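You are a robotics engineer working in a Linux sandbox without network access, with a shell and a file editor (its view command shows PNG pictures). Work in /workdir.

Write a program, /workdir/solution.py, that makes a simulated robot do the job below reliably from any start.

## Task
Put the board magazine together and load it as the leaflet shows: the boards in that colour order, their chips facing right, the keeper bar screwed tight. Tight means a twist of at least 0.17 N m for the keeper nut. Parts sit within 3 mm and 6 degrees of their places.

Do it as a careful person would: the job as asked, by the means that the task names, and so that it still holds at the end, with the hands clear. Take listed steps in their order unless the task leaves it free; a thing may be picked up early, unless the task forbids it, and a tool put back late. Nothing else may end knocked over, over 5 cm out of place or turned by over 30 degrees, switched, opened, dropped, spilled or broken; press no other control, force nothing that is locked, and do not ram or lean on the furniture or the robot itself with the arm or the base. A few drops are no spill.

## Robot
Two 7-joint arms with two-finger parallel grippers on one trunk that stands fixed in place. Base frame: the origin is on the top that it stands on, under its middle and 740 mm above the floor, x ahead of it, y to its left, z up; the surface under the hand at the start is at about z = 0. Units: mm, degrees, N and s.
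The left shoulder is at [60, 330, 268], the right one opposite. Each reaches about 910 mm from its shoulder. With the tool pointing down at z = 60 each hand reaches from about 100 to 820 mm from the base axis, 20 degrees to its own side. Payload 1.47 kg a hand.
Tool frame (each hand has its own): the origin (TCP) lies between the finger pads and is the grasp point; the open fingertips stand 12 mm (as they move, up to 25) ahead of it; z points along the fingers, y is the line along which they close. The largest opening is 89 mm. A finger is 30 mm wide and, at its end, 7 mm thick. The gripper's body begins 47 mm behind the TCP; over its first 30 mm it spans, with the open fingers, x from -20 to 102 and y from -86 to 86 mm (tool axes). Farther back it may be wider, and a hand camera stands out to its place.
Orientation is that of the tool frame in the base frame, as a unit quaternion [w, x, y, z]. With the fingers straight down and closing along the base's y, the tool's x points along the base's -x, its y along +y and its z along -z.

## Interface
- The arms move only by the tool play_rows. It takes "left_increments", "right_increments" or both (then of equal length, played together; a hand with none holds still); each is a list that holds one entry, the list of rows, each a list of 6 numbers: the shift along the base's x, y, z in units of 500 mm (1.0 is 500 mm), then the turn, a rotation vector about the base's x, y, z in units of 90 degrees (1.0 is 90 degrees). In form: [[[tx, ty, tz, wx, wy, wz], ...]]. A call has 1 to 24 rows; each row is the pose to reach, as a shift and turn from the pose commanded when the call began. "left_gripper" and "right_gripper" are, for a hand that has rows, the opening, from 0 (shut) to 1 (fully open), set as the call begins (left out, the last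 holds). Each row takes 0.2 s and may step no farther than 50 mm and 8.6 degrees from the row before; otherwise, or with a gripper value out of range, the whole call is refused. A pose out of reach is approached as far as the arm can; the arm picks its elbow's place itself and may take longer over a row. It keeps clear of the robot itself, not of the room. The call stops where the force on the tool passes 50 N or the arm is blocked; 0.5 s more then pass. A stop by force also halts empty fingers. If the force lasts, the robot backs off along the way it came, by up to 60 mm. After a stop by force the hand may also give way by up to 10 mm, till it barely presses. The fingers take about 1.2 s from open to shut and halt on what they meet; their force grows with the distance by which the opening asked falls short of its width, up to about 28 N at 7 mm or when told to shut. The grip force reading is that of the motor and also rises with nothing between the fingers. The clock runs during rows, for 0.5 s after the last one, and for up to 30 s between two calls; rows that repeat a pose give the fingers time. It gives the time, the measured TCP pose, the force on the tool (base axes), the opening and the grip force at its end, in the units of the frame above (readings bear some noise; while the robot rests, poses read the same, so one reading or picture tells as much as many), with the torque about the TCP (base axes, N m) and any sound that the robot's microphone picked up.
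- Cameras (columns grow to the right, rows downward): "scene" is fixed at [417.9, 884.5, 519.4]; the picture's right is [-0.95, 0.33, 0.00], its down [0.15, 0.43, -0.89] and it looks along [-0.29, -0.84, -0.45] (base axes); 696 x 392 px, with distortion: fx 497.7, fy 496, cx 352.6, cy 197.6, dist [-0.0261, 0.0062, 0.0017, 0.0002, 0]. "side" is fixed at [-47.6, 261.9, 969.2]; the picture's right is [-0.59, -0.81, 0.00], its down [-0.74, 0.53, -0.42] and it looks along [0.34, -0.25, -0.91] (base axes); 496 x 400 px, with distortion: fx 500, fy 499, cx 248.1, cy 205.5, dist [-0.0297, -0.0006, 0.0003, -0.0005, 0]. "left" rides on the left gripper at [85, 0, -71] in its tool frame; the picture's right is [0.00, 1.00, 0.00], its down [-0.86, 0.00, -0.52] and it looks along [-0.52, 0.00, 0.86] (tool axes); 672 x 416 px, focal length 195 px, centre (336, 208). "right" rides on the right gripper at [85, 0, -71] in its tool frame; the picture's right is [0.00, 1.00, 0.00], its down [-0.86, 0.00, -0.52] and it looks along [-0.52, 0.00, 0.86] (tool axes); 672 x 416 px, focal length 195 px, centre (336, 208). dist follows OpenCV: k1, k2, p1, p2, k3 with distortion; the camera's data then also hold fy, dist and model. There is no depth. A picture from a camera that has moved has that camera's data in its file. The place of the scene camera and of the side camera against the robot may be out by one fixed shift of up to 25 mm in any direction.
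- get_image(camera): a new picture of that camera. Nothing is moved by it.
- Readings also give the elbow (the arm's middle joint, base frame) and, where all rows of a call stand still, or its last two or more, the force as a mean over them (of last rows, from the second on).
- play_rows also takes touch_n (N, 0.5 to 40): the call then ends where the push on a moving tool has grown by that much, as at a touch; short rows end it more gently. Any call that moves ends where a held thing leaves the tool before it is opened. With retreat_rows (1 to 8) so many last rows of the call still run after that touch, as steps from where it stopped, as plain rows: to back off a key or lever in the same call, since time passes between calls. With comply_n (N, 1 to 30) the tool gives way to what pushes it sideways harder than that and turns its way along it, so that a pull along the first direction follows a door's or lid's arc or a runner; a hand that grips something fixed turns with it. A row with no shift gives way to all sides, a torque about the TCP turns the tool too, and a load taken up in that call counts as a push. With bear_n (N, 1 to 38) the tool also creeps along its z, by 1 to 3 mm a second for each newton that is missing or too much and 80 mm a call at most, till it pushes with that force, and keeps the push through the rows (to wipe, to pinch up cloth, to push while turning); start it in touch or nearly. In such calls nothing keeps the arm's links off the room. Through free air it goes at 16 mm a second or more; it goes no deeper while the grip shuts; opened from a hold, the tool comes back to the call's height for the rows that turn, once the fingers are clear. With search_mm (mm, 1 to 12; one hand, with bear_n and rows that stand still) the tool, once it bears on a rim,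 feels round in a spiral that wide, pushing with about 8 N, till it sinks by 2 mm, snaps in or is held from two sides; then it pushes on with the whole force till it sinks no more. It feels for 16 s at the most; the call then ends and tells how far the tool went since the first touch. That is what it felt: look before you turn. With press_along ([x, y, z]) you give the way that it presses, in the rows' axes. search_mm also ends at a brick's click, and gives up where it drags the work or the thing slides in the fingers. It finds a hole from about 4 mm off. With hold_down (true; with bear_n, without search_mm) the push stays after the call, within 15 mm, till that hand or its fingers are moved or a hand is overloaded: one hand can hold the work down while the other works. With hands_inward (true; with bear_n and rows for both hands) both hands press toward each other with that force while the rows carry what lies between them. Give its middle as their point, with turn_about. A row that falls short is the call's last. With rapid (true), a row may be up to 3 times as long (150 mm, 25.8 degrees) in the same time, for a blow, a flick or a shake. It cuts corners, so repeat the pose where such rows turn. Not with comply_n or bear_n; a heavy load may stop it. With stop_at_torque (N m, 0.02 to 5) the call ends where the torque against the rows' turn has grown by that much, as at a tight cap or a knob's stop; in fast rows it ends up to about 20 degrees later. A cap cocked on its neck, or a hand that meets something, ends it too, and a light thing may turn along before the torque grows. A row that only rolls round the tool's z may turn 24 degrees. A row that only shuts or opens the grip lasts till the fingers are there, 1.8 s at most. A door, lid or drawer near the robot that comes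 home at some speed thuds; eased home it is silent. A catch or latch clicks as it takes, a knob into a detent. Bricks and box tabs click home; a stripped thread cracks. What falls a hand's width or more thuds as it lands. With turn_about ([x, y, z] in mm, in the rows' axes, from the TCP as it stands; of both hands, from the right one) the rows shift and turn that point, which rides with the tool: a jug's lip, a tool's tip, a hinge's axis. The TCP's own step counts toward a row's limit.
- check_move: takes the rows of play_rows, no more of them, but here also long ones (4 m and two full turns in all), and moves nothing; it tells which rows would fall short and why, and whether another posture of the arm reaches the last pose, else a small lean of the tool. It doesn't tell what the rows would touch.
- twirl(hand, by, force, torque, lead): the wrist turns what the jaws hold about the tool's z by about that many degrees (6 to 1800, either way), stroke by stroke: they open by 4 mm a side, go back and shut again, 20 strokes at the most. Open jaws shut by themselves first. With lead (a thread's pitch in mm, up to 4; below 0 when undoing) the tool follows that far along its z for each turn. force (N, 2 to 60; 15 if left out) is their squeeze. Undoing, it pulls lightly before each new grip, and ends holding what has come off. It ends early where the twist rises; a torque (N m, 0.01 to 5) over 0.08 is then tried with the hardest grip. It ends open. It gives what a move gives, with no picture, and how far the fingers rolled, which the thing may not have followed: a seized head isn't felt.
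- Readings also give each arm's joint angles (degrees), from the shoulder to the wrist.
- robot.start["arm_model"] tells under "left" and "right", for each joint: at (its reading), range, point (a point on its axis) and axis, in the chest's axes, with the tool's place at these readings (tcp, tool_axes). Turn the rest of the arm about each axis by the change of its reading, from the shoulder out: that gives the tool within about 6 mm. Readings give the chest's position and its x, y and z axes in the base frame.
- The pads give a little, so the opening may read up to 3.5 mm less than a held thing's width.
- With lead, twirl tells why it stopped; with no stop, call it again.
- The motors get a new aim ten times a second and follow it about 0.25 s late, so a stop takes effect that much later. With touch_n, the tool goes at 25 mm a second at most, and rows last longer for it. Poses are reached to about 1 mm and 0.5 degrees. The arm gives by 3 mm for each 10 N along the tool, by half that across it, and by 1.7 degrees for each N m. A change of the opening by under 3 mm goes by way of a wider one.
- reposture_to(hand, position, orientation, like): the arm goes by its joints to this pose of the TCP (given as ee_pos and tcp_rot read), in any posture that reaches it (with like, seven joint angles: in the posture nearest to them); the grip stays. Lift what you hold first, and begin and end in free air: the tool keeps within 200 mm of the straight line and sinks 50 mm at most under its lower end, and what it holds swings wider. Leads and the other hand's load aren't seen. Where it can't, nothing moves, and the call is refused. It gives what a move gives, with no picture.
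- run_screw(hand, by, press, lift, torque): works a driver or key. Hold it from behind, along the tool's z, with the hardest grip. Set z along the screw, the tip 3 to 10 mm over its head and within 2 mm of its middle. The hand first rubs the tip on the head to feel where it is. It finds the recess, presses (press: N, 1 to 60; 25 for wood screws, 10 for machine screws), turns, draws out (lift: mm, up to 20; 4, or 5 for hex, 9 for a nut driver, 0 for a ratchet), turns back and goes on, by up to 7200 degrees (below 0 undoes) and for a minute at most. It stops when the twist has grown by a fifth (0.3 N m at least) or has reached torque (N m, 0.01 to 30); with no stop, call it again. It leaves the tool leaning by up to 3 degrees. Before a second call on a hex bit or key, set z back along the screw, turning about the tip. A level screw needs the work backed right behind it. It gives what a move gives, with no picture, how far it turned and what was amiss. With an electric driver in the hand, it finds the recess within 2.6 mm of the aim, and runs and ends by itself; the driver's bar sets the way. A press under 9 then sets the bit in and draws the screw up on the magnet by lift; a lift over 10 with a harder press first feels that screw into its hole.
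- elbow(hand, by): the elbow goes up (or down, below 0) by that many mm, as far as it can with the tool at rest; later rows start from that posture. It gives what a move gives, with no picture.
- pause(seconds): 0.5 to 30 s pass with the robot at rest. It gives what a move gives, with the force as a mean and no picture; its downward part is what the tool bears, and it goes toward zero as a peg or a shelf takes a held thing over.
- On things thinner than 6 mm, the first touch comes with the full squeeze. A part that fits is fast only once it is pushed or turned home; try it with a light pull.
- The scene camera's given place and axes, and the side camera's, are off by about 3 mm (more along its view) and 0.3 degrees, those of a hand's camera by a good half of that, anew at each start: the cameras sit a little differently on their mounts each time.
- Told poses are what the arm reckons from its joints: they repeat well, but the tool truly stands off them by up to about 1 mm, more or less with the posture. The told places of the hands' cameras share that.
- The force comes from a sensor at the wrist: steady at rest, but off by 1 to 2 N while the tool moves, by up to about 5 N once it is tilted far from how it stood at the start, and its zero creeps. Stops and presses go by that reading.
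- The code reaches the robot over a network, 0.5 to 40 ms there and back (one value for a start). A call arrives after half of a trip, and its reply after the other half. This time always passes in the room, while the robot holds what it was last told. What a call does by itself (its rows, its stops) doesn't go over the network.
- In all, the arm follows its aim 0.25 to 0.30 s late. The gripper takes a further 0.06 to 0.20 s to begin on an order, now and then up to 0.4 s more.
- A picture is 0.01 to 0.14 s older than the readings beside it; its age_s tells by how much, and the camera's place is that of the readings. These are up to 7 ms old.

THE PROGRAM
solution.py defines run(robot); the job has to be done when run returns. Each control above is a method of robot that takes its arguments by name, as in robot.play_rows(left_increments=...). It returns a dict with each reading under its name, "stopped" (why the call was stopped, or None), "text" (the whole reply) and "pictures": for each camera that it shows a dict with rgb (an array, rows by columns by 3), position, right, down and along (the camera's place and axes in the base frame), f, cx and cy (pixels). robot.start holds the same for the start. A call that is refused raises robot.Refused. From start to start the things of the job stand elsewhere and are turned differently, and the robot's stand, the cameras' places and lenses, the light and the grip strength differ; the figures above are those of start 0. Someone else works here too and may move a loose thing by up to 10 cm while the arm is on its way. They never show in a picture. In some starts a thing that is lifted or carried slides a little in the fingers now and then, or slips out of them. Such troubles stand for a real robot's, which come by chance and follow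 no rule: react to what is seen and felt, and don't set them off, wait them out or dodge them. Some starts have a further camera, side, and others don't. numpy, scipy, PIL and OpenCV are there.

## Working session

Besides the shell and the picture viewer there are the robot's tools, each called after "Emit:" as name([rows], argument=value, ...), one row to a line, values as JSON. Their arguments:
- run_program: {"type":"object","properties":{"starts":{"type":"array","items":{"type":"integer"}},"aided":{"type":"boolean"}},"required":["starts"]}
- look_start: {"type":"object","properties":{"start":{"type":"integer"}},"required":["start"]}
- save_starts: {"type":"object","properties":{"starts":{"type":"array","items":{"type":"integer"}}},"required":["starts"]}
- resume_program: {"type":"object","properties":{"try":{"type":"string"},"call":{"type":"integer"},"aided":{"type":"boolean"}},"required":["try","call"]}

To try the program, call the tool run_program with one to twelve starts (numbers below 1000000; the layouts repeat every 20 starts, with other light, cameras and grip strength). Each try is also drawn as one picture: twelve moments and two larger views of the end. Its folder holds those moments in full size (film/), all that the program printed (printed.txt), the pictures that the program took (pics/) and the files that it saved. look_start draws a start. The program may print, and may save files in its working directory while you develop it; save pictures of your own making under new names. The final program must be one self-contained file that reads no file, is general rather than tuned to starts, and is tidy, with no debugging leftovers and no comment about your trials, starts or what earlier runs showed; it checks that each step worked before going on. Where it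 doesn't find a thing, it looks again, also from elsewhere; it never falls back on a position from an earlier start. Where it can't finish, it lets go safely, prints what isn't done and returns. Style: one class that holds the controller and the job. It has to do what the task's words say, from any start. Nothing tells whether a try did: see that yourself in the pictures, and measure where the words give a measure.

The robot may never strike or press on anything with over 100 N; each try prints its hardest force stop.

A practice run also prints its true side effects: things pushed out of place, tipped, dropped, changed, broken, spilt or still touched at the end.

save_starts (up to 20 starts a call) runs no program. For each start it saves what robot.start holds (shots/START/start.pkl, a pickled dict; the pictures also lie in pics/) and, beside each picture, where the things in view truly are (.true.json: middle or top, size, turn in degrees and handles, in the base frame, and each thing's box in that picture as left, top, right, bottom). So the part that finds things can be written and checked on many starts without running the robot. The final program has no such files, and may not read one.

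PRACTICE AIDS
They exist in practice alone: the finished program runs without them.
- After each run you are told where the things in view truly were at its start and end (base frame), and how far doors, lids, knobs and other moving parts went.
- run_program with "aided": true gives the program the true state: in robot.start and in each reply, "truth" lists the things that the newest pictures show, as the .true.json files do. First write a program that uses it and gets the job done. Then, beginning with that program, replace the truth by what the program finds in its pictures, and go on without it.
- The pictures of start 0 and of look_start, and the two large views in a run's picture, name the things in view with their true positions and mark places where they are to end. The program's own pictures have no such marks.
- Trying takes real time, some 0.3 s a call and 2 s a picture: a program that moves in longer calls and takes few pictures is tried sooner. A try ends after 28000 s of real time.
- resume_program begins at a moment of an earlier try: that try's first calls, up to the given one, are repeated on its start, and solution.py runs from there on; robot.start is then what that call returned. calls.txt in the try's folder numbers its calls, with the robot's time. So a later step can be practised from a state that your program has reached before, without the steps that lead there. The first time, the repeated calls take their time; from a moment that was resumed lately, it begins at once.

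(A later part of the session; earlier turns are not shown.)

```bash
cd /workdir && cat build.sh && wc -l src/* mock.py debug_tail.py dev.py && cat src/a_geom.py src/b_model.py
```

```text
#!/bin/bash
cd /workdir
if [ "$1" = final ]; then cat src/[a-z]_*.py > solution.py; else cat src/[a-z]_*.py $2 debug_tail.py > solution.py; fi
python3 -c "import ast;ast.parse(open('solution.py').read())"; wc -l solution.py
  171 src/a_geom.py
  246 src/b_model.py
  327 src/c_vision.py
  669 src/d_job.py
  132 mock.py
   63 debug_tail.py
   35 dev.py
 1643 total
"""Builds the board magazine from its kit and loads it as the leaflet shows.

Poses are 4 x 4 matrices (mm). The job is planned in the kit's frame: its origin lies on the table under the
middle of the magazine's base, x points away from the robot, y to the left and z up. Every picture is first
matched to a model of the kit, so that parts, their places and the hands are all measured against the kit.
"""
from functools import lru_cache
from itertools import product
from types import SimpleNamespace

import cv2
import numpy as np
from scipy.optimize import least_squares
from scipy.spatial.transform import Rotation


# ---------------------------------------------------------------- poses

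def shift(x=0.0, y=0.0, z=0.0):
    pose = np.eye(4)
    pose[:3, 3] = x, y, z
    return pose


def twist(six):
    """The pose of a shift (mm) and a rotation vector (degrees)."""
    pose = shift(*six[:3])
    pose[:3, :3] = cv2.Rodrigues(np.radians(np.array(six[3:], float)))[0]
    return pose


def untwist(pose):
    return np.r_[pose[:3, 3], Rotation.from_matrix(pose[:3, :3]).as_rotvec(degrees=True)]


def turn(x=0.0, y=0.0, z=0.0):
    return twist([0, 0, 0, x, y, z])


def frame(origin, x, y, z):
    pose = np.eye(4)
    pose[:3] = np.column_stack([x, y, z, origin])
    return pose


def squared(pose):
    """The pose with its axes made exactly square to each other."""
    left, _, right = np.linalg.svd(pose[:3, :3])
    return frame(pose[:3, 3], *(left @ right).T)


def step_between(start, goal):
    """The shift and the rotation vector, both in the outer axes, that lead from one pose to another."""
    return np.r_[goal[:3, 3] - start[:3, 3], untwist(goal @ inverse(start))[3:]]


def stepped(start, six):
    pose = turn(*six[3:]) @ start
    pose[:3, 3] = start[:3, 3] + six[:3]
    return pose


def moved(pose, points):
    return np.asarray(points, float) @ pose[..., :3, :3].swapaxes(-1, -2) + (
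        pose[:3, 3] if pose.ndim == 2 else pose[:, None, :3, 3])


def unit(vector):
    return vector / np.maximum(np.linalg.norm(vector, axis=-1, keepdims=True), 1e-9)


def heading(pose):
    return np.degrees(np.arctan2(pose[1, 0], pose[0, 0]))


def lean_of(pose):
    """The angle between the pose's z and straight up."""
    return np.degrees(np.arccos(np.clip(pose[2, 2], -1, 1)))


inverse = np.linalg.inv
length = np.linalg.norm
DOWN = turn(y=180)


# ---------------------------------------------------------------- solids: boxes and cylinders

SOLID = np.dtype([('box', float, (4, 4)), ('paint', 'U8'), ('round', bool)])


def solid(x, y, z, paint='robot', is_round=False):
    """A box, or the upright cylinder in it. Each side is given as its two ends or as half its length."""
    ends = np.array([sorted(side) if np.ndim(side) else (-side, side) for side in (x, y, z)], float)
    box = shift(*ends.mean(1)) @ np.diag([*np.diff(ends)[:, 0] / 2, 1])
    return np.array([(box, paint, is_round)], SOLID)


def placed(pose, solids):
    solids = solids.copy()
    solids['box'] = pose @ solids['box']
    return solids


def joined(*groups):
    return np.concatenate([np.zeros(0, SOLID), *groups])


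def strut(start, end, half_x, half_y, is_round=False):
    """A link of the robot from one point to another."""
    along = unit(np.subtract(end, start))
    across = unit(np.cross(along, (1, 0, 0) if abs(along[0]) < 0.9 else (0, 1, 0)))
    link = solid(half_x, half_y, (0, length(np.subtract(end, start))), is_round=is_round)
    return placed(frame(start, np.cross(across, along), across, along), link)


def clearance(first, second, most=60.0):
    """The gap between two groups of solids, by separating axes; below zero where they overlap."""
    def bounds(solids):
        return solids['box'][:, :3, 3], np.abs(solids['box'][:, :3, :3]).sum(2)

    def extent(solids, axes):
        span = np.abs(axes @ solids['box'][:, :3, :3])
        flat = np.where(solids['round'][:, None], np.hypot(span[..., 0], span[..., 1]), span[..., :2].sum(2))
        return flat + span[..., 2]

    (middle_a, half_a), (middle_b, half_b) = bounds(first), bounds(second)
    i, j = np.nonzero((np.abs(middle_a[:, None] - middle_b) - half_a[:, None] - half_b).max(2) < most)
    if not len(i):
        return most
    a, b, apart = first[i], second[j], (middle_a[i] - middle_b[j])[:, None]
    axes_a, axes_b = (unit(s['box'][:, :3, :3].swapaxes(1, 2)) for s in (a, b))
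    radial = [apart - (apart * axes).sum(2, keepdims=True) * axes for axes in (axes_a, axes_b)]
    crossed = np.cross(axes_a[:, :, None], axes_b[:, None]).reshape(-1, 9, 3)
    axes = np.concatenate([axes_a, axes_b, crossed, *radial], 1)
    gaps = np.abs((unit(axes) * apart).sum(2)) - extent(a, unit(axes)) - extent(b, unit(axes))
    return min(most, np.where(length(axes, axis=2) > 1e-3, gaps, -np.inf).max(1).min())


def cast(origin, rays, solids):
    """For each ray: how many ray lengths away it first meets a solid, and which one (-1 for none)."""
    into = inverse(solids['box'])
    start = moved(into, [origin]).astype(np.float32)
    along = (rays @ into[:, :3, :3].swapaxes(1, 2)).astype(np.float32)
    along[np.abs(along) < 1e-9] = 1e-9
    middle, half = -start / along, 1 / np.abs(along)
    enter, leave = (middle - half).max(2), (middle + half).min(2)
    start, along, is_round = start[solids['round'], :, :2], along[solids['round'], :, :2], solids['round']
    speed = (along ** 2).sum(2)
    middle = -(start * along).sum(2) / speed
    room = 1 - ((start + middle[..., None] * along) ** 2).sum(2)
    half = np.sign(room) * np.sqrt(np.abs(room) / speed)
    enter[is_round] = np.maximum(enter[is_round], middle - half)
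    leave[is_round] = np.minimum(leave[is_round], middle + half)
    enter[(enter > leave) | (enter < 0)] = np.inf
    reach = enter.min(0)
    return reach, np.where(np.isfinite(reach), enter.argmin(0), -1)


def prism_edges(sides):
    """The edges of a unit prism: both ends and the normals of the two faces that meet there."""
    edges = []
    for k in range(sides):
        a, b, face, next_face = ((np.cos(t), np.sin(t), 0) for t in
                                 2 * np.pi / sides * (k + np.array([-0.5, 0.5, 0, 1])))
        a, b = (np.array(end) / np.cos(np.pi / sides) for end in (a, b))
        up = np.array([0, 0, 1])
        edges += [(a + up, b + up, face, up), (a - up, b - up, face, -up), (b - up, b + up, face, next_face)]
    return np.array(edges, float)


EDGES = {False: prism_edges(4), True: prism_edges(24)}


# ---------------------------------------------------------------- the kit and its parts

PAINT = {'table': (72, 88, 106), 'beige': (134, 126, 110), 'foam': (166, 135, 135), 'grey': (136, 137, 141),
         'label': (200, 194, 182), 'black': (36, 35, 34), 'groove': (8, 8, 8), 'bright': (205, 205, 210),
         'steel': (100, 101, 104), 'yellow': (156, 130, 44), 'red': (125, 36, 36), 'green': (34, 96, 58),
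         'blue': (33, 56, 104), 'maroon': (62, 20, 20), 'paper': (175, 172, 165), 'room': (140, 137, 128)}
COLOURS = ('red', 'green', 'blue')
SIDES = (1, -1)
STUD_Y, STUD_TOP = 123.5, 136.5
WALL_X, PLATE_Y = 38.3, 95.5
GROOVES = 77.0 - 22.0 * np.arange(8)

KIT = joined(
    solid((-69, 181), 360, (0, 8), 'beige'),
    solid(56, 138, (8, 28), 'grey'),
    solid((-54, -48), 30, (28, 28.3), 'label'),
    solid((118, 174), 118.3, (8, 20), 'foam'),
    *(solid((-2, 174.6), (s * 175.3, s * 304.1), (8, 20), 'foam') for s in SIDES),
    *(solid((-46, -26), (s * 162, s * 286), (8, 20), 'foam') for s in SIDES))
KIT_FITTINGS = joined(
    solid(1200, 1200, (-50, 0), 'table'),
    *(solid((75, 101), (s * 76, s * 84), (8, 16), 'foam') for s in SIDES),
    *(placed(shift(y=s * STUD_Y), solid(radius, radius, (28, top), 'steel', True))
      for s in SIDES for radius, top in ((7, 117), (4, STUD_TOP))))

LEAFLET_LEAN = 60.0
LEAFLET = joined(placed(turn(y=-LEAFLET_LEAN), solid((0, 297), 210, (-4, 0), 'paper')),
                 solid((0, 190), 210, (-4, 0), 'paper'))
PLAN_HEIGHT, PLAN_Y, PLAN_SCALE = 45.6, -99.8, 0.614


def wall_solids():
    """Like all flat parts, the wall lies along its x with its top toward z. Its ribs face -y."""
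    return joined(solid(108, 2, (-36, 14), 'black'), solid(93.3, 2, (14, 36), 'black'),
                  solid(88, (-5, -2), (-22, 36), 'black'),
                  *(solid((s * 97.7, s * 108), 2, (14, 36), 'black') for s in SIDES),
                  *(solid((x - 1.2, x + 1.2), (-5.05, -4.9), (-22, 30), 'groove') for x in GROOVES))


def plate_solids():
    return joined(solid(52, 2, (0, 22), 'yellow'), solid(36.1, 2, (-22, 0), 'yellow'),
                  *(solid((s * 40.5, s * 52), 2, (-22, 0), 'yellow') for s in SIDES))


def board_solids(colour):
    """The chips face -y."""
    return joined(solid(36, 0.8, 44, colour), solid(30, 3.5, (32, 44), colour),
                  solid((-28, -20), (-6.8, -0.8), 24, 'black'), solid((19.5, 28.5), (-6.8, -0.8), 24, 'green'),
                  solid(7, (-3.3, -0.8), (-8, 13), 'black'))


def bar_solids():
    return joined(solid(135, 11, 3.9, 'steel'), solid(135, 11, (3.9, 4), 'bright'),
                  *(placed(shift(x=s * STUD_Y), solid(4.5, 4.5, (4, 4.05), 'black', True)) for s in SIDES))


def nut_solids():
    return joined(solid(12, 12, 7, 'maroon', True),
                  *(solid(radius, radius, (s * 7, s * top), paint, True)
                    for s in SIDES for radius, top, paint in ((12, 7.02, 'red'), (3.2, 7.04, 'black'))))


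# ---------------------------------------------------------------- the robot

HANDS = ('left', 'right')
SIDE, OTHER = {'left': 1, 'right': -1}, {'left': 'right', 'right': 'left'}
HOVER = 60.0
FULL_OPENING = 88.8
CAMERA = squared(frame((85, 0, -71), (0, 1, 0), (-0.857, 0, -0.515), (-0.515, 0, 0.857)))
MAST = joined(solid(52, 52, (0, 85), is_round=True), solid((-110, 72), 26, (85, 117)),
              strut((-10, 0, 110), (-110, 0, 510), 16, 16, True))


def fingertip(opening):
    """How far the fingertips stand ahead of the TCP."""
    return np.sqrt(55 ** 2 - (opening / 2 - 8.7) ** 2) - 30


@lru_cache(maxsize=64)
def hand_solids(opening):
    """The gripper, its camera and the wrist, in the tool's frame."""
    tip, gap = fingertip(opening), opening / 2
    knee_y, knee_z = (np.interp(opening, (0, 30, 60, 89), run) for run in ((46, 60, 71, 80), (-43, -48, -56, -68)))
    fingers = [piece for s in SIDES for piece in (
        solid(16, (s * gap, s * (gap + 7)), (tip - 40, tip)),
        solid(8.5, (s * gap, s * (gap + 14.6)), (tip - 40, tip - 10.5)),
        solid(14, (s * gap, s * (gap + 21)), (tip - 50, tip - 34)),
        strut((0, s * (gap + 15), tip - 42), (0, s * knee_y, knee_z), 6, 6),
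        strut((0, s * knee_y, knee_z), (0, s * 42, -82), 6, 6),
        strut((0, s * (gap + 9), tip - 45), (0, s * 16, -62), 13, 6))]
    return joined(*fingers, solid((-25, 35), 54, (-80, -47)), solid(38, 54, (-150, -80)),
                  solid(39, 39, (-290, -150), is_round=True), solid((-57, -30), 16, (-120, -80)),
                  solid((35, 80), 8, (-125, -88)), solid((66, 108), 20, (-104, -62)))


def arm_model(start, hand):
    given, chest = start['arm_model'][hand], np.array(start['chest position'])
    axes = unit(np.array(given['axis'], float))
    return SimpleNamespace(at=np.array(given['at']), limits=np.array(given['range']).T, axes=axes,
                           points=np.array(given['point']) + chest, cross=np.cross(axes[:, None], -np.eye(3)),
                           tool=squared(frame(given['tcp'] + chest, *given['tool_axes'])))


def forward(arm, joints):
    """The tool's pose, and a point on each joint's axis with that axis."""
    angle = np.radians(joints - arm.at)[:, None, None]
    links = np.tile(np.eye(4), (7, 1, 1))
    links[:, :3, :3] += np.sin(angle) * arm.cross + (1 - np.cos(angle)) * (arm.cross @ arm.cross)
    links[:, :3, 3] = arm.points - np.einsum('kij,kj->ki', links[:, :3, :3], arm.points)
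    for k in range(1, 7):
        links[k] = links[k - 1] @ links[k]
    points = np.einsum('kij,kj->ki', links[:, :3, :3], arm.points) + links[:, :3, 3]
    return links[6] @ arm.tool, points, np.einsum('kij,kj->ki', links[:, :3, :3], arm.axes)


def follow(arm, goal, joints, rounds=8, elbow_up=0, limit=3):
    """The joint angles that the least change leads to at the goal, or None if they are out of range.
    In the first elbow_up rounds the elbow is also raised, and the wrist's rolls may wrap round."""
    joints = np.array(joints, float)
    for k in range(rounds):
        tool, points, axes = forward(arm, joints)
        error = np.r_[(goal - tool)[:3, 3] / 300, cv2.Rodrigues(goal[:3, :3] @ tool[:3, :3].T)[0][:, 0]]
        if k >= elbow_up and length(error) < 1e-3:
            inside = (joints > arm.limits[0] + limit) & (joints < arm.limits[1] - limit)
            return joints if inside.all() else None
        jacobian = np.vstack([np.cross(axes, tool[:3, 3] - points).T / 300, axes.T])
        solver = jacobian.T @ inverse(jacobian @ jacobian.T + 1e-4 * np.eye(6))
        change = solver @ error
        if k < elbow_up:
            rise = np.r_[np.cross(axes[:3], points[3] - points[:3])[:, 2] / 300, 0, 0, 0, 0]
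            rise[2] -= 0.15 * np.radians(joints[2])
            change += (np.eye(7) - solver @ jacobian) @ rise
        joints += np.degrees(change) * min(1, 0.35 / max(np.abs(change).max(), 1e-9))
        if elbow_up:
            joints[[4, 6]] = (joints[[4, 6]] + 180) % 360 - 180
            joints[[3, 5]] = np.maximum(joints[[3, 5]], 5)
    return None


def posture(arm, goal):
    """Joint angles with the elbow up that reach the goal, or None."""
    wrist = moved(goal, (0, 0, -250)) - arm.points[0]
    joints = np.array([-np.degrees(np.arctan2(wrist[1], wrist[0])), -15, 0, 140, 0, 65, 0])
    tool, _, axes = forward(arm, joints)
    joints[6] = step_between(tool, goal)[3:] @ axes[6]
    return follow(arm, goal, joints, rounds=40, elbow_up=22)


def strain(joints):
    """A cost for a posture: least with the elbow well bent, and high where it is folded or stretched out."""
    return abs(joints[3] - 130) / 50 + max(joints[3] - 170, 0) / 3 + max(55 - joints[3], 0) / 10


def arm_solids(arm, joints):
    """The column, the upper arm and the forearm, in the base frame."""
    _, points, _ = forward(arm, joints)
    foot = points[0] * (1, 1, 0)
    return joined(strut(foot, foot + (0, 0, 14), 64, 64, True), strut(foot, points[0] + (0, 0, 45), 48, 48, True),
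                  strut(points[1], points[3], 52, 52, True), strut(points[3], points[5], 48, 48, True),
                  strut(points[5], points[6], 42, 42, True))


# ---------------------------------------------------------------- how each kind of part is handled

X, Y, Z = np.eye(3)


def grasps(width, point, toward, across, tilts, cost=0.0, placing=True):
    """Ways to hold a part with the fingertips at a point of it, as tool poses in the part's frame.
    A grasp that is not for placing only serves to pick the part up and pass it to the other hand."""
    return [SimpleNamespace(width=width, cost=cost + abs(tilt) / 15, placing=placing,
                            pose=frame(point, np.cross(way, toward), way, toward) @ turn(y=tilt)
                            @ shift(z=-fingertip(width)))
            for way in (across, -across) for tilt in {*tilts, *(-tilt for tilt in tilts)}]


def edge_grasps(width, across, places):
    """Ways to take a part that lies on one face by two opposite edges."""
    return [grasp for s in SIDES for place, cost in places for depth in (6, 4.5, 3, 1.5)
            for grasp in grasps(width, place + s * depth * Y, s * Y, across, (0, 15, 30), cost - depth / 2 + 3, False)]


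def kind(name, half, ways, stroke, needed, drop, turns=(0,), flips=(), search=False):
    """half: half the part's size. stroke: how far it goes down from first meeting its seat; needed: how much
    of that holds it; drop: how far above its seat it may be let go. turns: about its z, the ways it may be put
    in; flips: the turns after which it looks much the same; search: whether it may feel for its seat."""
    return SimpleNamespace(name=name, half=np.array(half, float), grasps=sorted(ways, key=lambda grasp: grasp.cost),
                           stroke=stroke, needed=needed, drop=drop, turns=turns, flips=flips, search=search)


HALF_TURNS = (turn(x=180), turn(y=180), turn(z=180))
WALL = kind('wall', (108, 2, 36), [
    *(grasp for x in (0, -12, 12) for grasp in grasps(7, (x, -1.5, 12), -Z, Y, (0, 12), abs(x) / 8)),
    *edge_grasps(72, Z, [(x * X, abs(abs(x) - 36) / 12) for x in (-54, -36, -18, 18, 36, 54)])],
    stroke=14, needed=11.5, drop=1, flips=HALF_TURNS, search=True)
PLATE = kind('end plate', (52, 2, 22), [
    *(grasp for x in (-14.5, -7, 0, 7, 14.5) for grasp in grasps(4, (x, 0, 2), -Z, Y, (0, 10, 20), abs(x) / 15)),
    *edge_grasps(44, Z, [(x * X, (32 - abs(x)) / 8) for x in (-32, -20, 20, 32)])],
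    stroke=44, needed=27, drop=13, turns=(0, 180), flips=HALF_TURNS[:1])
BOARD = kind('board', (36, 0.8, 44), [
    *(grasp for x in (0, -10, 10) for grasp in grasps(7, (x, 0, 25), -Z, Y, (0, 10, 20), abs(x) / 5)),
    *edge_grasps(72, X, [(z * Z, abs(z) / 15) for z in (-28, -14, 0, 14)])],
    stroke=58, needed=30, drop=14, flips=HALF_TURNS)
BAR = kind('keeper bar', (135, 11, 4), [
    *(grasp for x in (0, -10, 10) for roll in (0, -15, 15) for depth in (3.9, 2.5)
      for toward, across in [moved(turn(x=roll), (-Z, Y))]
      for grasp in grasps(22 + abs(roll) / 12, x * X + depth * toward, toward, across, (0,),
                          abs(x) / 4 + abs(roll) / 15 - depth + 4)),
    *(grasp for s in SIDES for x in (-40, 40) for grasp in grasps(8, (x, 6 * s, 0), s * Y, Z, (0,), 0, False))],
    stroke=19.5, needed=11, drop=6, turns=(0, 180), search=True)
NUT = kind('keeper nut', (12, 12, 7), [
    grasp for yaw in range(0, 180, 15) for depth in (5, 2, -1, -4)
    for grasp in grasps(24, -depth * Z, -Z, moved(turn(z=yaw), Y), (0, 15, 30, 45), (5 - depth) / 3)],
    stroke=5.7, needed=3.5, drop=0, turns=range(0, 360, 45), search=True)
NUT_STARTED, NUT_HOME, NUT_TWIST = 138.0, 132.0, 0.25


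def part(of_kind, solids, pose, goal=None):
    """A part. pose: where it was last seen, and sure: whether it should still be there; goal: where it belongs;
    hand, hold and grasp: who holds it, its pose in that tool's frame, and how; source: where it was picked up."""
    return SimpleNamespace(kind=of_kind, solids=solids, pose=pose, sure=pose is not None, goal=goal, source=pose,
                           hand=None, hold=None, grasp=None)


def steadied(item):
    """A flat part that leans a little in its slot comes upright in the grip: its pose then."""
    lean = np.degrees(np.arctan2(item.pose[2, 1], item.pose[2, 2]))
    if item.kind.half[1] > 2 or abs(lean) > 11 or item.hand:
        return item.pose
    return item.pose @ shift(z=-item.kind.half[2]) @ turn(x=-lean) @ shift(z=item.kind.half[2])


def error_of(item):
    """How far the part is from its goal: the shift in the kit's axes, and the angle."""
    errors = [step_between(item.goal @ turn(z=yaw), item.pose) for yaw in item.kind.turns]
    angle = lean_of(item.pose) if item.kind is NUT else min(length(error[3:]) for error in errors)
    return errors[0][:3], angle


def is_home(item):
    if item.hand or not item.sure:
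        return False
    offset, angle = error_of(item)
    return length(offset[:2]) < 2.6 and -8 < offset[2] < 2.2 and angle < (20 if item.kind is NUT else 4.5)
```

```bash
cd /workdir && cat src/c_vision.py
```

```text
# ---------------------------------------------------------------- pictures

def tint(rgb):
    """Lightness and two colour ratios, as logarithms: shade and colour cast drop out of their differences."""
    red, green, blue = np.moveaxis(np.asarray(rgb, np.float32) + 12, -1, 0)
    return np.stack([0.35 * np.log(red + green + blue), np.log(red / green), np.log((red + green) / (2 * blue))], -1)


TINT = {paint: tint(rgb) for paint, rgb in PAINT.items()}


def make_view(picture):
    """A hand camera's picture, balanced on the white of the gripper at its lower edge."""
    rgb = picture['rgb'].astype(np.float32)
    white = np.median(rgb[-45:-5, rgb.shape[1] // 2 - 100:rgb.shape[1] // 2 + 100].reshape(-1, 3), 0) + 1
    rgb *= np.clip(white.mean() / white, 0.8, 1.25)
    told = squared(frame(*(picture[key] for key in ('position', 'right', 'down', 'along'))))
    return SimpleNamespace(rgb=rgb, tint=tint(rgb), focal=picture['f'], told=told,
                           centre=np.array([picture['cx'], picture['cy']]) - 0.5)


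def project(view, points):
    """The pixels of points, and their depths."""
    local = (points - view.pose[:3, 3]) @ view.pose[:3, :3]
    return view.centre + view.focal * local[..., :2] / np.maximum(local[..., 2:], 1), local[..., 2]


def rays_through(view, pixels):
    """The rays through pixels, each one unit deep."""
    return np.column_stack([(pixels - view.centre) / view.focal, np.ones(len(pixels))]) @ view.pose[:3, :3].T


def in_picture(view, pixels, margin=4):
    return ((pixels > margin) & (pixels < np.array(view.rgb.shape[1::-1]) - 1 - margin)).all(-1)


def sample(image, pixels):
    grid = pixels.reshape(len(pixels), -1, 2).astype(np.float32)
    values = cv2.remap(image, grid, None, cv2.INTER_LINEAR, borderMode=cv2.BORDER_REPLICATE)
    return values.reshape(pixels.shape[:-1] + image.shape[2:])


def silhouette(eye, piece, spacing):
    """Points on the outline of one solid, with the outline's direction there."""
    edges = EDGES[bool(piece['round'])]
    facing = edges[:, 2:] @ moved(inverse(piece['box']), eye) > 1
    ends = moved(piece['box'], edges[facing[:, 0] != facing[:, 1], :2])
    span = ends[:, 1] - ends[:, 0]
    counts = np.maximum(np.round(length(span, axis=1) / spacing).astype(int), int(piece['round']))
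    share = np.concatenate([[]] + [(np.arange(n) + 0.5) / max(n, 1) for n in counts])
    edge = np.repeat(np.arange(len(ends)), counts)
    return ends[edge, 0] + share[:, None] * span[edge], unit(span)[edge]


def outline(view, solids, others, spacing):
    """The points where the solids should stand out in the picture: for each its place, its pixel,
    the outward direction there and the change of tint that is expected across it."""
    eye, scene = view.pose[:3, 3], joined(solids, others, view.robot)
    found = [silhouette(eye, piece, spacing) for piece in solids]
    points, along = (np.vstack(column) for column in zip(*found))
    owner = np.repeat(np.arange(len(solids)), [len(f[0]) for f in found])
    pixels, depth = project(view, points)
    keep = (depth > 20) & in_picture(view, pixels) & (solids['paint'][owner] != 'steel')
    points, along, owner, pixels, depth = (a[keep] for a in (points, along, owner, pixels, depth))
    normal = unit(project(view, points + along)[0] - pixels)[:, ::-1] * (1, -1)
    inward = project(view, 0.98 * points + 0.02 * solids['box'][owner, :3, 3])[0] - pixels
    normal *= -np.sign((inward * normal).sum(1, keepdims=True))
    probes = np.vstack([pixels - 1.2 * normal, pixels + 1.5 * normal, pixels])
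    reach, hit = (a.reshape(3, -1) for a in cast(eye, rays_through(view, probes), scene))
    paints = np.append(scene['paint'], 'room')
    tints = np.array([TINT.get(paint, TINT['room']) for paint in paints])
    contrast = tints[owner] - tints[hit[1]]
    contrast[np.abs(contrast[:, 0]) < 0.11, 0] = 0
    keep = ((paints[hit[0]] == paints[owner]) & (hit[0] >= 0) & (hit[0] < len(solids)) & (reach[2] > depth - 1.5)
            & (paints[hit[1]] != 'robot') & (length(contrast, axis=1) > 0.08))
    return points[keep], pixels[keep], normal[keep], contrast[keep]


def edge_profiles(view, pose, solids, others, offsets, spacing):
    """Across each outline point: how well the picture shows the expected edge at each offset (pixels), how
    sharply it changes there, and how far the point moves across for each part of a small twist of the pose."""
    points, pixels, normal, contrast = outline(view, placed(pose, solids), others, spacing)
    if not len(points):
        return np.zeros((0, len(offsets))), np.zeros((0, len(offsets))), np.zeros((0, 6))
    wider = np.r_[offsets[0] - (1, 0.5), offsets, offsets[-1] + (0.5, 1)]
    line = pixels[:, None] + wider[:, None] * normal[:, None]
    sideways = (normal[:, ::-1] * (1, -1))[:, None]
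    tints, rgb = (sum(sample(image, line + k * sideways) for k in (-1.2, 0, 1.2)) / 3 for image in (view.tint, view.rgb))
    match = np.einsum('nsc,nc->ns', tints[:, :-4] - tints[:, 4:], contrast / (contrast ** 2).sum(1, keepdims=True))
    sharpness = length(rgb[:, 1:-3] - rgb[:, 3:-1], axis=2)
    depth = project(view, points)[1][:, None]
    across = np.column_stack([normal * view.focal, -((pixels - view.centre) * normal).sum(1)]) / depth
    across = across @ view.pose[:3, :3].T @ pose[:3, :3]
    return match, sharpness, np.hstack([across, np.radians(np.cross(moved(inverse(pose), points), across))])


def best_twist(match, slopes, offsets, spread):
    """Searches the twists within about twice the spread for the one that lays most points on edges."""
    random = np.random.default_rng(0)
    some = random.permutation(len(match))[:350]
    match, slopes = np.clip(match[some] / 0.5, 0, 1).astype(np.float32), slopes[some]
    best = np.zeros((1, 6))
    for scale, blur in ((1.0, 3.0), (0.45, 2.0), (0.2, 1.2), (0.08, 0.6)):
        soft = cv2.GaussianBlur(match, (25, 1), blur)
        tried = np.vstack([best, best[random.integers(len(best), size=1200)]
                           + random.normal(size=(1200, 6)) * spread * scale])
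        index = np.clip(np.round((tried @ slopes.T - offsets[0]) * 2).astype(int), 0, len(offsets) - 1)
        score = soft[np.arange(len(soft)), index].mean(1) - 0.002 * ((tried / spread) ** 2).sum(1)
        best = tried[np.argsort(-score)[:12]]
    return best[0]


def fit_pose(views, solids, others, guess, spread, spacing=3.0):
    """Moves solids from a guessed pose till their outline lies on the edges in the views. The spread tells how
    far the guess may be out (mm and degrees, in its own axes). Also gives the share of the outline that is seen."""
    pose, spread = guess, np.array(spread, float)
    for reach, window in ((30, None), (6, 2.5), (4, 1.5)):
        offsets = np.arange(-reach, reach + 0.1, 0.5)
        match, sharpness, slopes = (np.vstack(column) for column in zip(
            *(edge_profiles(view, pose, solids, others, offsets, spacing) for view in views)))
        if len(match) < 12:
            return guess, 0.0
        if window is None:
            pose = pose @ twist(best_twist(match, slopes, offsets, spread))
            continue
        rows, change, so_far = np.arange(len(match)), np.zeros(6), untwist(inverse(guess) @ pose)
        for _ in range(4):
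            peak = np.where(np.abs(offsets - (slopes @ change)[:, None]) <= window, match, -9).argmax(1)
            seen = match[rows, peak] > 0.15
            close = np.abs(offsets - offsets[peak, None]) <= 1
            peak = np.clip(np.where(close, sharpness, -1).argmax(1), 1, len(offsets) - 2)
            before, top, after = (sharpness[rows, peak + k] for k in (-1, 0, 1))
            bend = np.minimum(before - 2 * top + after, -1e-6)
            found = offsets[peak] + np.clip(0.25 * (before - after) / bend, -0.25, 0.25)
            for _ in range(3):
                weight = seen / (1 + ((found - slopes @ change) / (0.3 * window)) ** 2) / 0.8 ** 2
                change = np.linalg.solve((slopes.T * weight) @ slopes + np.diag(spread ** -2),
                                         slopes.T @ (weight * found) - so_far / spread ** 2)
        pose = pose @ twist(change)
    return pose, float(np.mean(seen & (np.abs(found - slopes @ change) < 1.0)))


def misfit(tints, expected):
    """From 0 to 1: how unlike the expected tint these are, with allowance for light and shade."""
    change = tints - expected
    light = np.maximum(np.maximum(change[..., 0] - 0.17, -change[..., 0] - 0.27), 0) / 0.1
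    colour = length(change[..., 1:], axis=-1) / (0.09 + 0.5 * length(expected[..., 1:], axis=-1)
                                                 + 0.4 * np.maximum(1.95 - expected[..., 0], 0))
    return np.minimum(light ** 2 + colour ** 2, 1)


def find_kit(view):
    """The kit's rough place in the frame of the view's pose, by sliding its colours over the table."""
    cell, reach = 5, 400
    x, y = np.mgrid[-350:950:cell, -900:900:cell]
    pixels, depth = project(view, np.stack([x, y, np.full_like(x, 15)], -1))
    tints, seen = sample(view.tint, pixels), in_picture(view, pixels) & (depth > 20)
    gain = {paint: ((misfit(tints, TINT['table']) - misfit(tints, TINT[paint]) - 0.4) * seen).astype(np.float32)
            for paint in ('beige', 'grey', 'foam')}
    across = np.mgrid[-reach:reach:cell, -reach:reach:cell]
    rays = np.column_stack([*across.reshape(2, -1), np.full(across[0].size, -1e5)])
    found = []
    for yaw in range(-40, 41, 2):
        hit = cast((0, 0, 1e5), rays, placed(turn(z=yaw), KIT))[1].reshape(across[0].shape)
        paints = np.append(KIT['paint'], 'table')[hit]
        score = sum(cv2.matchTemplate(gain[paint], np.float32(paints == paint), cv2.TM_CCORR) for paint in gain)
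        best = np.unravel_index(score.argmax(), score.shape)
        found.append((score[best], x[best] + reach, y[best] + reach, yaw))
    return shift(*max(found)[1:3]) @ turn(z=max(found)[3])


def calibrate(views):
    """How the camera truly sits on its mount: the correction with which the kit stands still in all views."""
    def errors(unknown):
        mount, kit = twist(unknown[:6]), shift(*unknown[6:8]) @ turn(z=unknown[8])
        return np.concatenate([unknown[:6] / (2, 2, 3, 0.25, 0.25, 0.25)] + [
            untwist(inverse(view.told @ mount) @ kit @ view.pose) / (0.8, 0.8, 0.8, 0.12, 0.12, 0.12) for view in views])

    kit = views[0].told @ inverse(views[0].pose)
    return twist(least_squares(errors, np.r_[np.zeros(6), kit[:2, 3], heading(kit)], loss='soft_l1').x[:6])


def blobs(mask, least):
    """The middles of the patches of a mask, the largest first."""
    _, _, stats, middles = cv2.connectedComponentsWithStats(mask.astype(np.uint8))
    order = 1 + np.argsort(-stats[1:, cv2.CC_STAT_AREA])
    return middles[order[stats[order, cv2.CC_STAT_AREA] >= least]]


def colour_at(view, points):
    """The paint of a board or a plate that shows at these points, or None."""
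    pixels, depth = project(view, points)
    if not (in_picture(view, pixels) & (depth > 20)).all():
        return None
    hue = np.median(sample(view.tint, pixels), 0)[1:]
    paint = max((*COLOURS, 'yellow'), key=lambda paint: unit(TINT[paint][1:]) @ hue)
    return paint if unit(TINT[paint][1:]) @ hue > max(0.25, 0.85 * length(hue)) else None


def read_leaflet(view):
    """Finds the leaflet's plan of the magazine by its two red nuts. Gives the leaflet's pose and the boards'
    colours from left to right, or None."""
    sheet = shift(z=4) @ turn(y=-LEAFLET_LEAN)
    plan = shift(PLAN_HEIGHT, PLAN_Y) @ np.diag([PLAN_SCALE, PLAN_SCALE, 1, 1])
    middle, eye = (sheet @ plan)[:3, 3], view.pose[:3, 3]
    rays = rays_through(view, blobs(view.tint[..., 1] > 0.5, 20))
    spots = [eye + ray * (middle[2] - eye[2]) / ray[2] for ray in rays if ray[2] < -0.1]
    for left, right in ((a, b) for a in spots for b in spots if a[1] - b[1] > 90):
        scale = length(left - right) / (2 * STUD_Y * PLAN_SCALE)
        if abs(scale - 1) > 0.08:
            continue
        left, right = (eye + (spot - eye) / scale for spot in (left, right))
        along = unit(left - right)
        leaflet = frame((left + right) / 2, np.cross(along, (0, 0, 1)), along, (0, 0, 1)) @ shift(*-middle)
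        colours = [colour_at(view, moved(leaflet @ sheet @ plan, [(s * x, y, 0) for s in SIDES for x in range(15, 27)]))
                   for y in GROOVES]
        if all(colour in COLOURS for colour in colours):
            return leaflet @ shift(z=4 - leaflet[2, 3]), colours
    return None


def compare(view, known):
    """Notes in the view how far away the known things are at each pixel, and how unlike them the pixel looks."""
    stride, scene, (height, width) = 4, joined(known, view.robot), view.rgb.shape[:2]
    rows, columns = np.mgrid[stride / 2:height:stride, stride / 2:width:stride] - 0.5
    rays = rays_through(view, np.column_stack([columns.ravel(), rows.ravel()]))
    reach, hit = (np.concatenate(column).reshape(rows.shape) for column in zip(
        *(cast(view.pose[:3, 3], some, scene) for some in np.array_split(rays, 8))))
    paints = np.append(scene['paint'], 'robot')[hit]
    paints[(reach > 900) | np.isin(paints, ('paper', 'steel'))] = 'robot'

    def enlarged(coarse):
        return cv2.resize(coarse.astype(np.float32), (width, height), interpolation=cv2.INTER_NEAREST)

    view.depth, view.odd = enlarged(np.minimum(reach, 2000)), np.ones((height, width), np.float32)
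    for paint in np.unique(paints):
        near = cv2.dilate(enlarged(paints == paint), np.ones((7, 7))) > 0
        view.odd[near] = np.minimum(view.odd[near], misfit(view.tint[near], TINT[paint]) if paint in TINT else 0)


def evidence(views, solids):
    """In pixels: how much better the solids explain what the compared views show than the known things do."""
    total, tints = 0.0, np.array([TINT[paint] for paint in solids['paint']])
    for view in views:
        corners, depth = project(view, moved(solids['box'], EDGES[False][:, 0]).reshape(-1, 3))
        low, high = np.clip([corners.min(0), corners.max(0) + 1], 0, view.rgb.shape[1::-1]).astype(int)
        rows, columns = np.mgrid[low[1]:high[1], low[0]:high[0]].reshape(2, -1)
        if len(rows) and depth.min() > 5:
            reach, hit = cast(view.pose[:3, 3], rays_through(view, np.column_stack([columns, rows])), solids)
            gain = view.odd[rows, columns] - misfit(view.tint[rows, columns], tints[hit])
            total += gain[reach < view.depth[rows, columns] + 5].sum()
    return total


def surface(piece, random, count=90):
    """Points spread over a solid's surface, with outward normals as long as the area that each stands for."""
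    half = length(piece['box'][:3, :3], axis=0)
    areas = 8 * half.prod() / half
    axis = random.choice(3, count, p=areas / areas.sum())
    points = random.uniform(-1, 1, (count, 3))
    normals = np.eye(3)[axis] * np.sign(points)
    points = np.where(normals, normals, points)
    if piece['round']:
        points[:, :2] = unit(points[:, :2]) * np.abs(points[:, :2]).max(1, keepdims=True)
        normals[axis < 2] = points[axis < 2] * (1, 1, 0)
    return moved(piece['box'], points), normals * areas.sum() / count


def search_poses(views, bulk):
    """Rough poses for one solid anywhere in the compared views: a swarm of poses closes in on the
    unexplained pixels of its colour. Gives the best few that differ."""
    random = np.random.default_rng(0)
    points, normals = surface(bulk, random)
    gains = [view.odd - misfit(view.tint, TINT[bulk['paint']]) for view in views]
    seeds = []
    for view, gain in zip(views, gains):
        rows, columns = np.nonzero(cv2.erode(gain, np.ones((3, 3))) > 0.4)
        rays = rays_through(view, np.column_stack([columns, rows]))
        seeds.append(view.pose[:3, 3] + rays * view.depth[rows, columns, None]
                     - rays / np.maximum(-rays[:, 2:], 0.3) * random.exponential(20, (len(rays), 1)))
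    seeds = np.vstack(seeds)
    if len(seeds) < 8:
        return []

    def scores(poses):
        at, outward = moved(poses, points), normals @ poses[:, :3, :3].swapaxes(1, 2)
        total = -20.0 * np.maximum(-at[..., 2].min(1), 0) - 2.0 * poses[:, 2, 3]
        for view, gain in zip(views, gains):
            pixels, depth = project(view, at)
            area = np.maximum((outward * (view.pose[:3, 3] - at)).sum(2), 0) * view.focal ** 2 / np.maximum(depth, 60) ** 3
            shown = in_picture(view, pixels) & (depth > 20) & (depth < sample(view.depth, pixels) + 5)
            total += (sample(gain, pixels) * area * shown).sum(1)
        return total

    def random_poses(turns, places):
        poses = np.tile(np.eye(4), (len(places), 1, 1))
        poses[:, :3, :3], poses[:, :3, 3] = turns.as_matrix(), places
        return poses

    angles = random.uniform(0, 360, (3000, 3))
    angles[:2000, 1] = 90 * random.integers(2, size=2000)
    angles[:1500, 2] = 0
    swarm = random_poses(Rotation.from_euler('ZXY', angles, degrees=True), seeds[random.integers(len(seeds), size=3000)])
    swarm = swarm[np.argsort(-scores(swarm))[:150]]
    for scale in np.geomspace(1, 0.06, 18):
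        steps = random.normal(size=(len(swarm) * 12, 6)) * scale * (12, 12, 12, 20, 20, 20)
        steps[::12] = 0
        tried = np.repeat(swarm, 12, 0) @ random_poses(Rotation.from_rotvec(steps[:, 3:], degrees=True), steps[:, :3])
        score = scores(tried).reshape(-1, 12)
        best = (12 * np.arange(len(swarm)) + score.argmax(1))[np.argsort(-score.max(1))]
        swarm = tried[best[:max(30, int(0.85 * len(best)))]]
    different = []
    for pose in swarm:
        if all(length((pose - other)[:3, 3]) > 8 or np.abs(np.diag(pose[:3, :3].T @ other[:3, :3])).max() < 0.97
               for other in different):
            different.append(pose)
    return different[:3]


def likeliest(views, solids, known, guesses, spread):
    """Fits the solids from each guessed pose. Gives the pose that explains the compared views best,
    the share of its outline that is seen, and its evidence."""
    fits = [fit_pose(views, solids, known, guess, spread, 2.0) for guess in guesses]
    return max(((pose, seen, evidence(views, placed(pose, solids))) for pose, seen in fits),
               key=lambda fit: fit[2] * (1 + fit[1]), default=(None, 0.0, 0.0))
```

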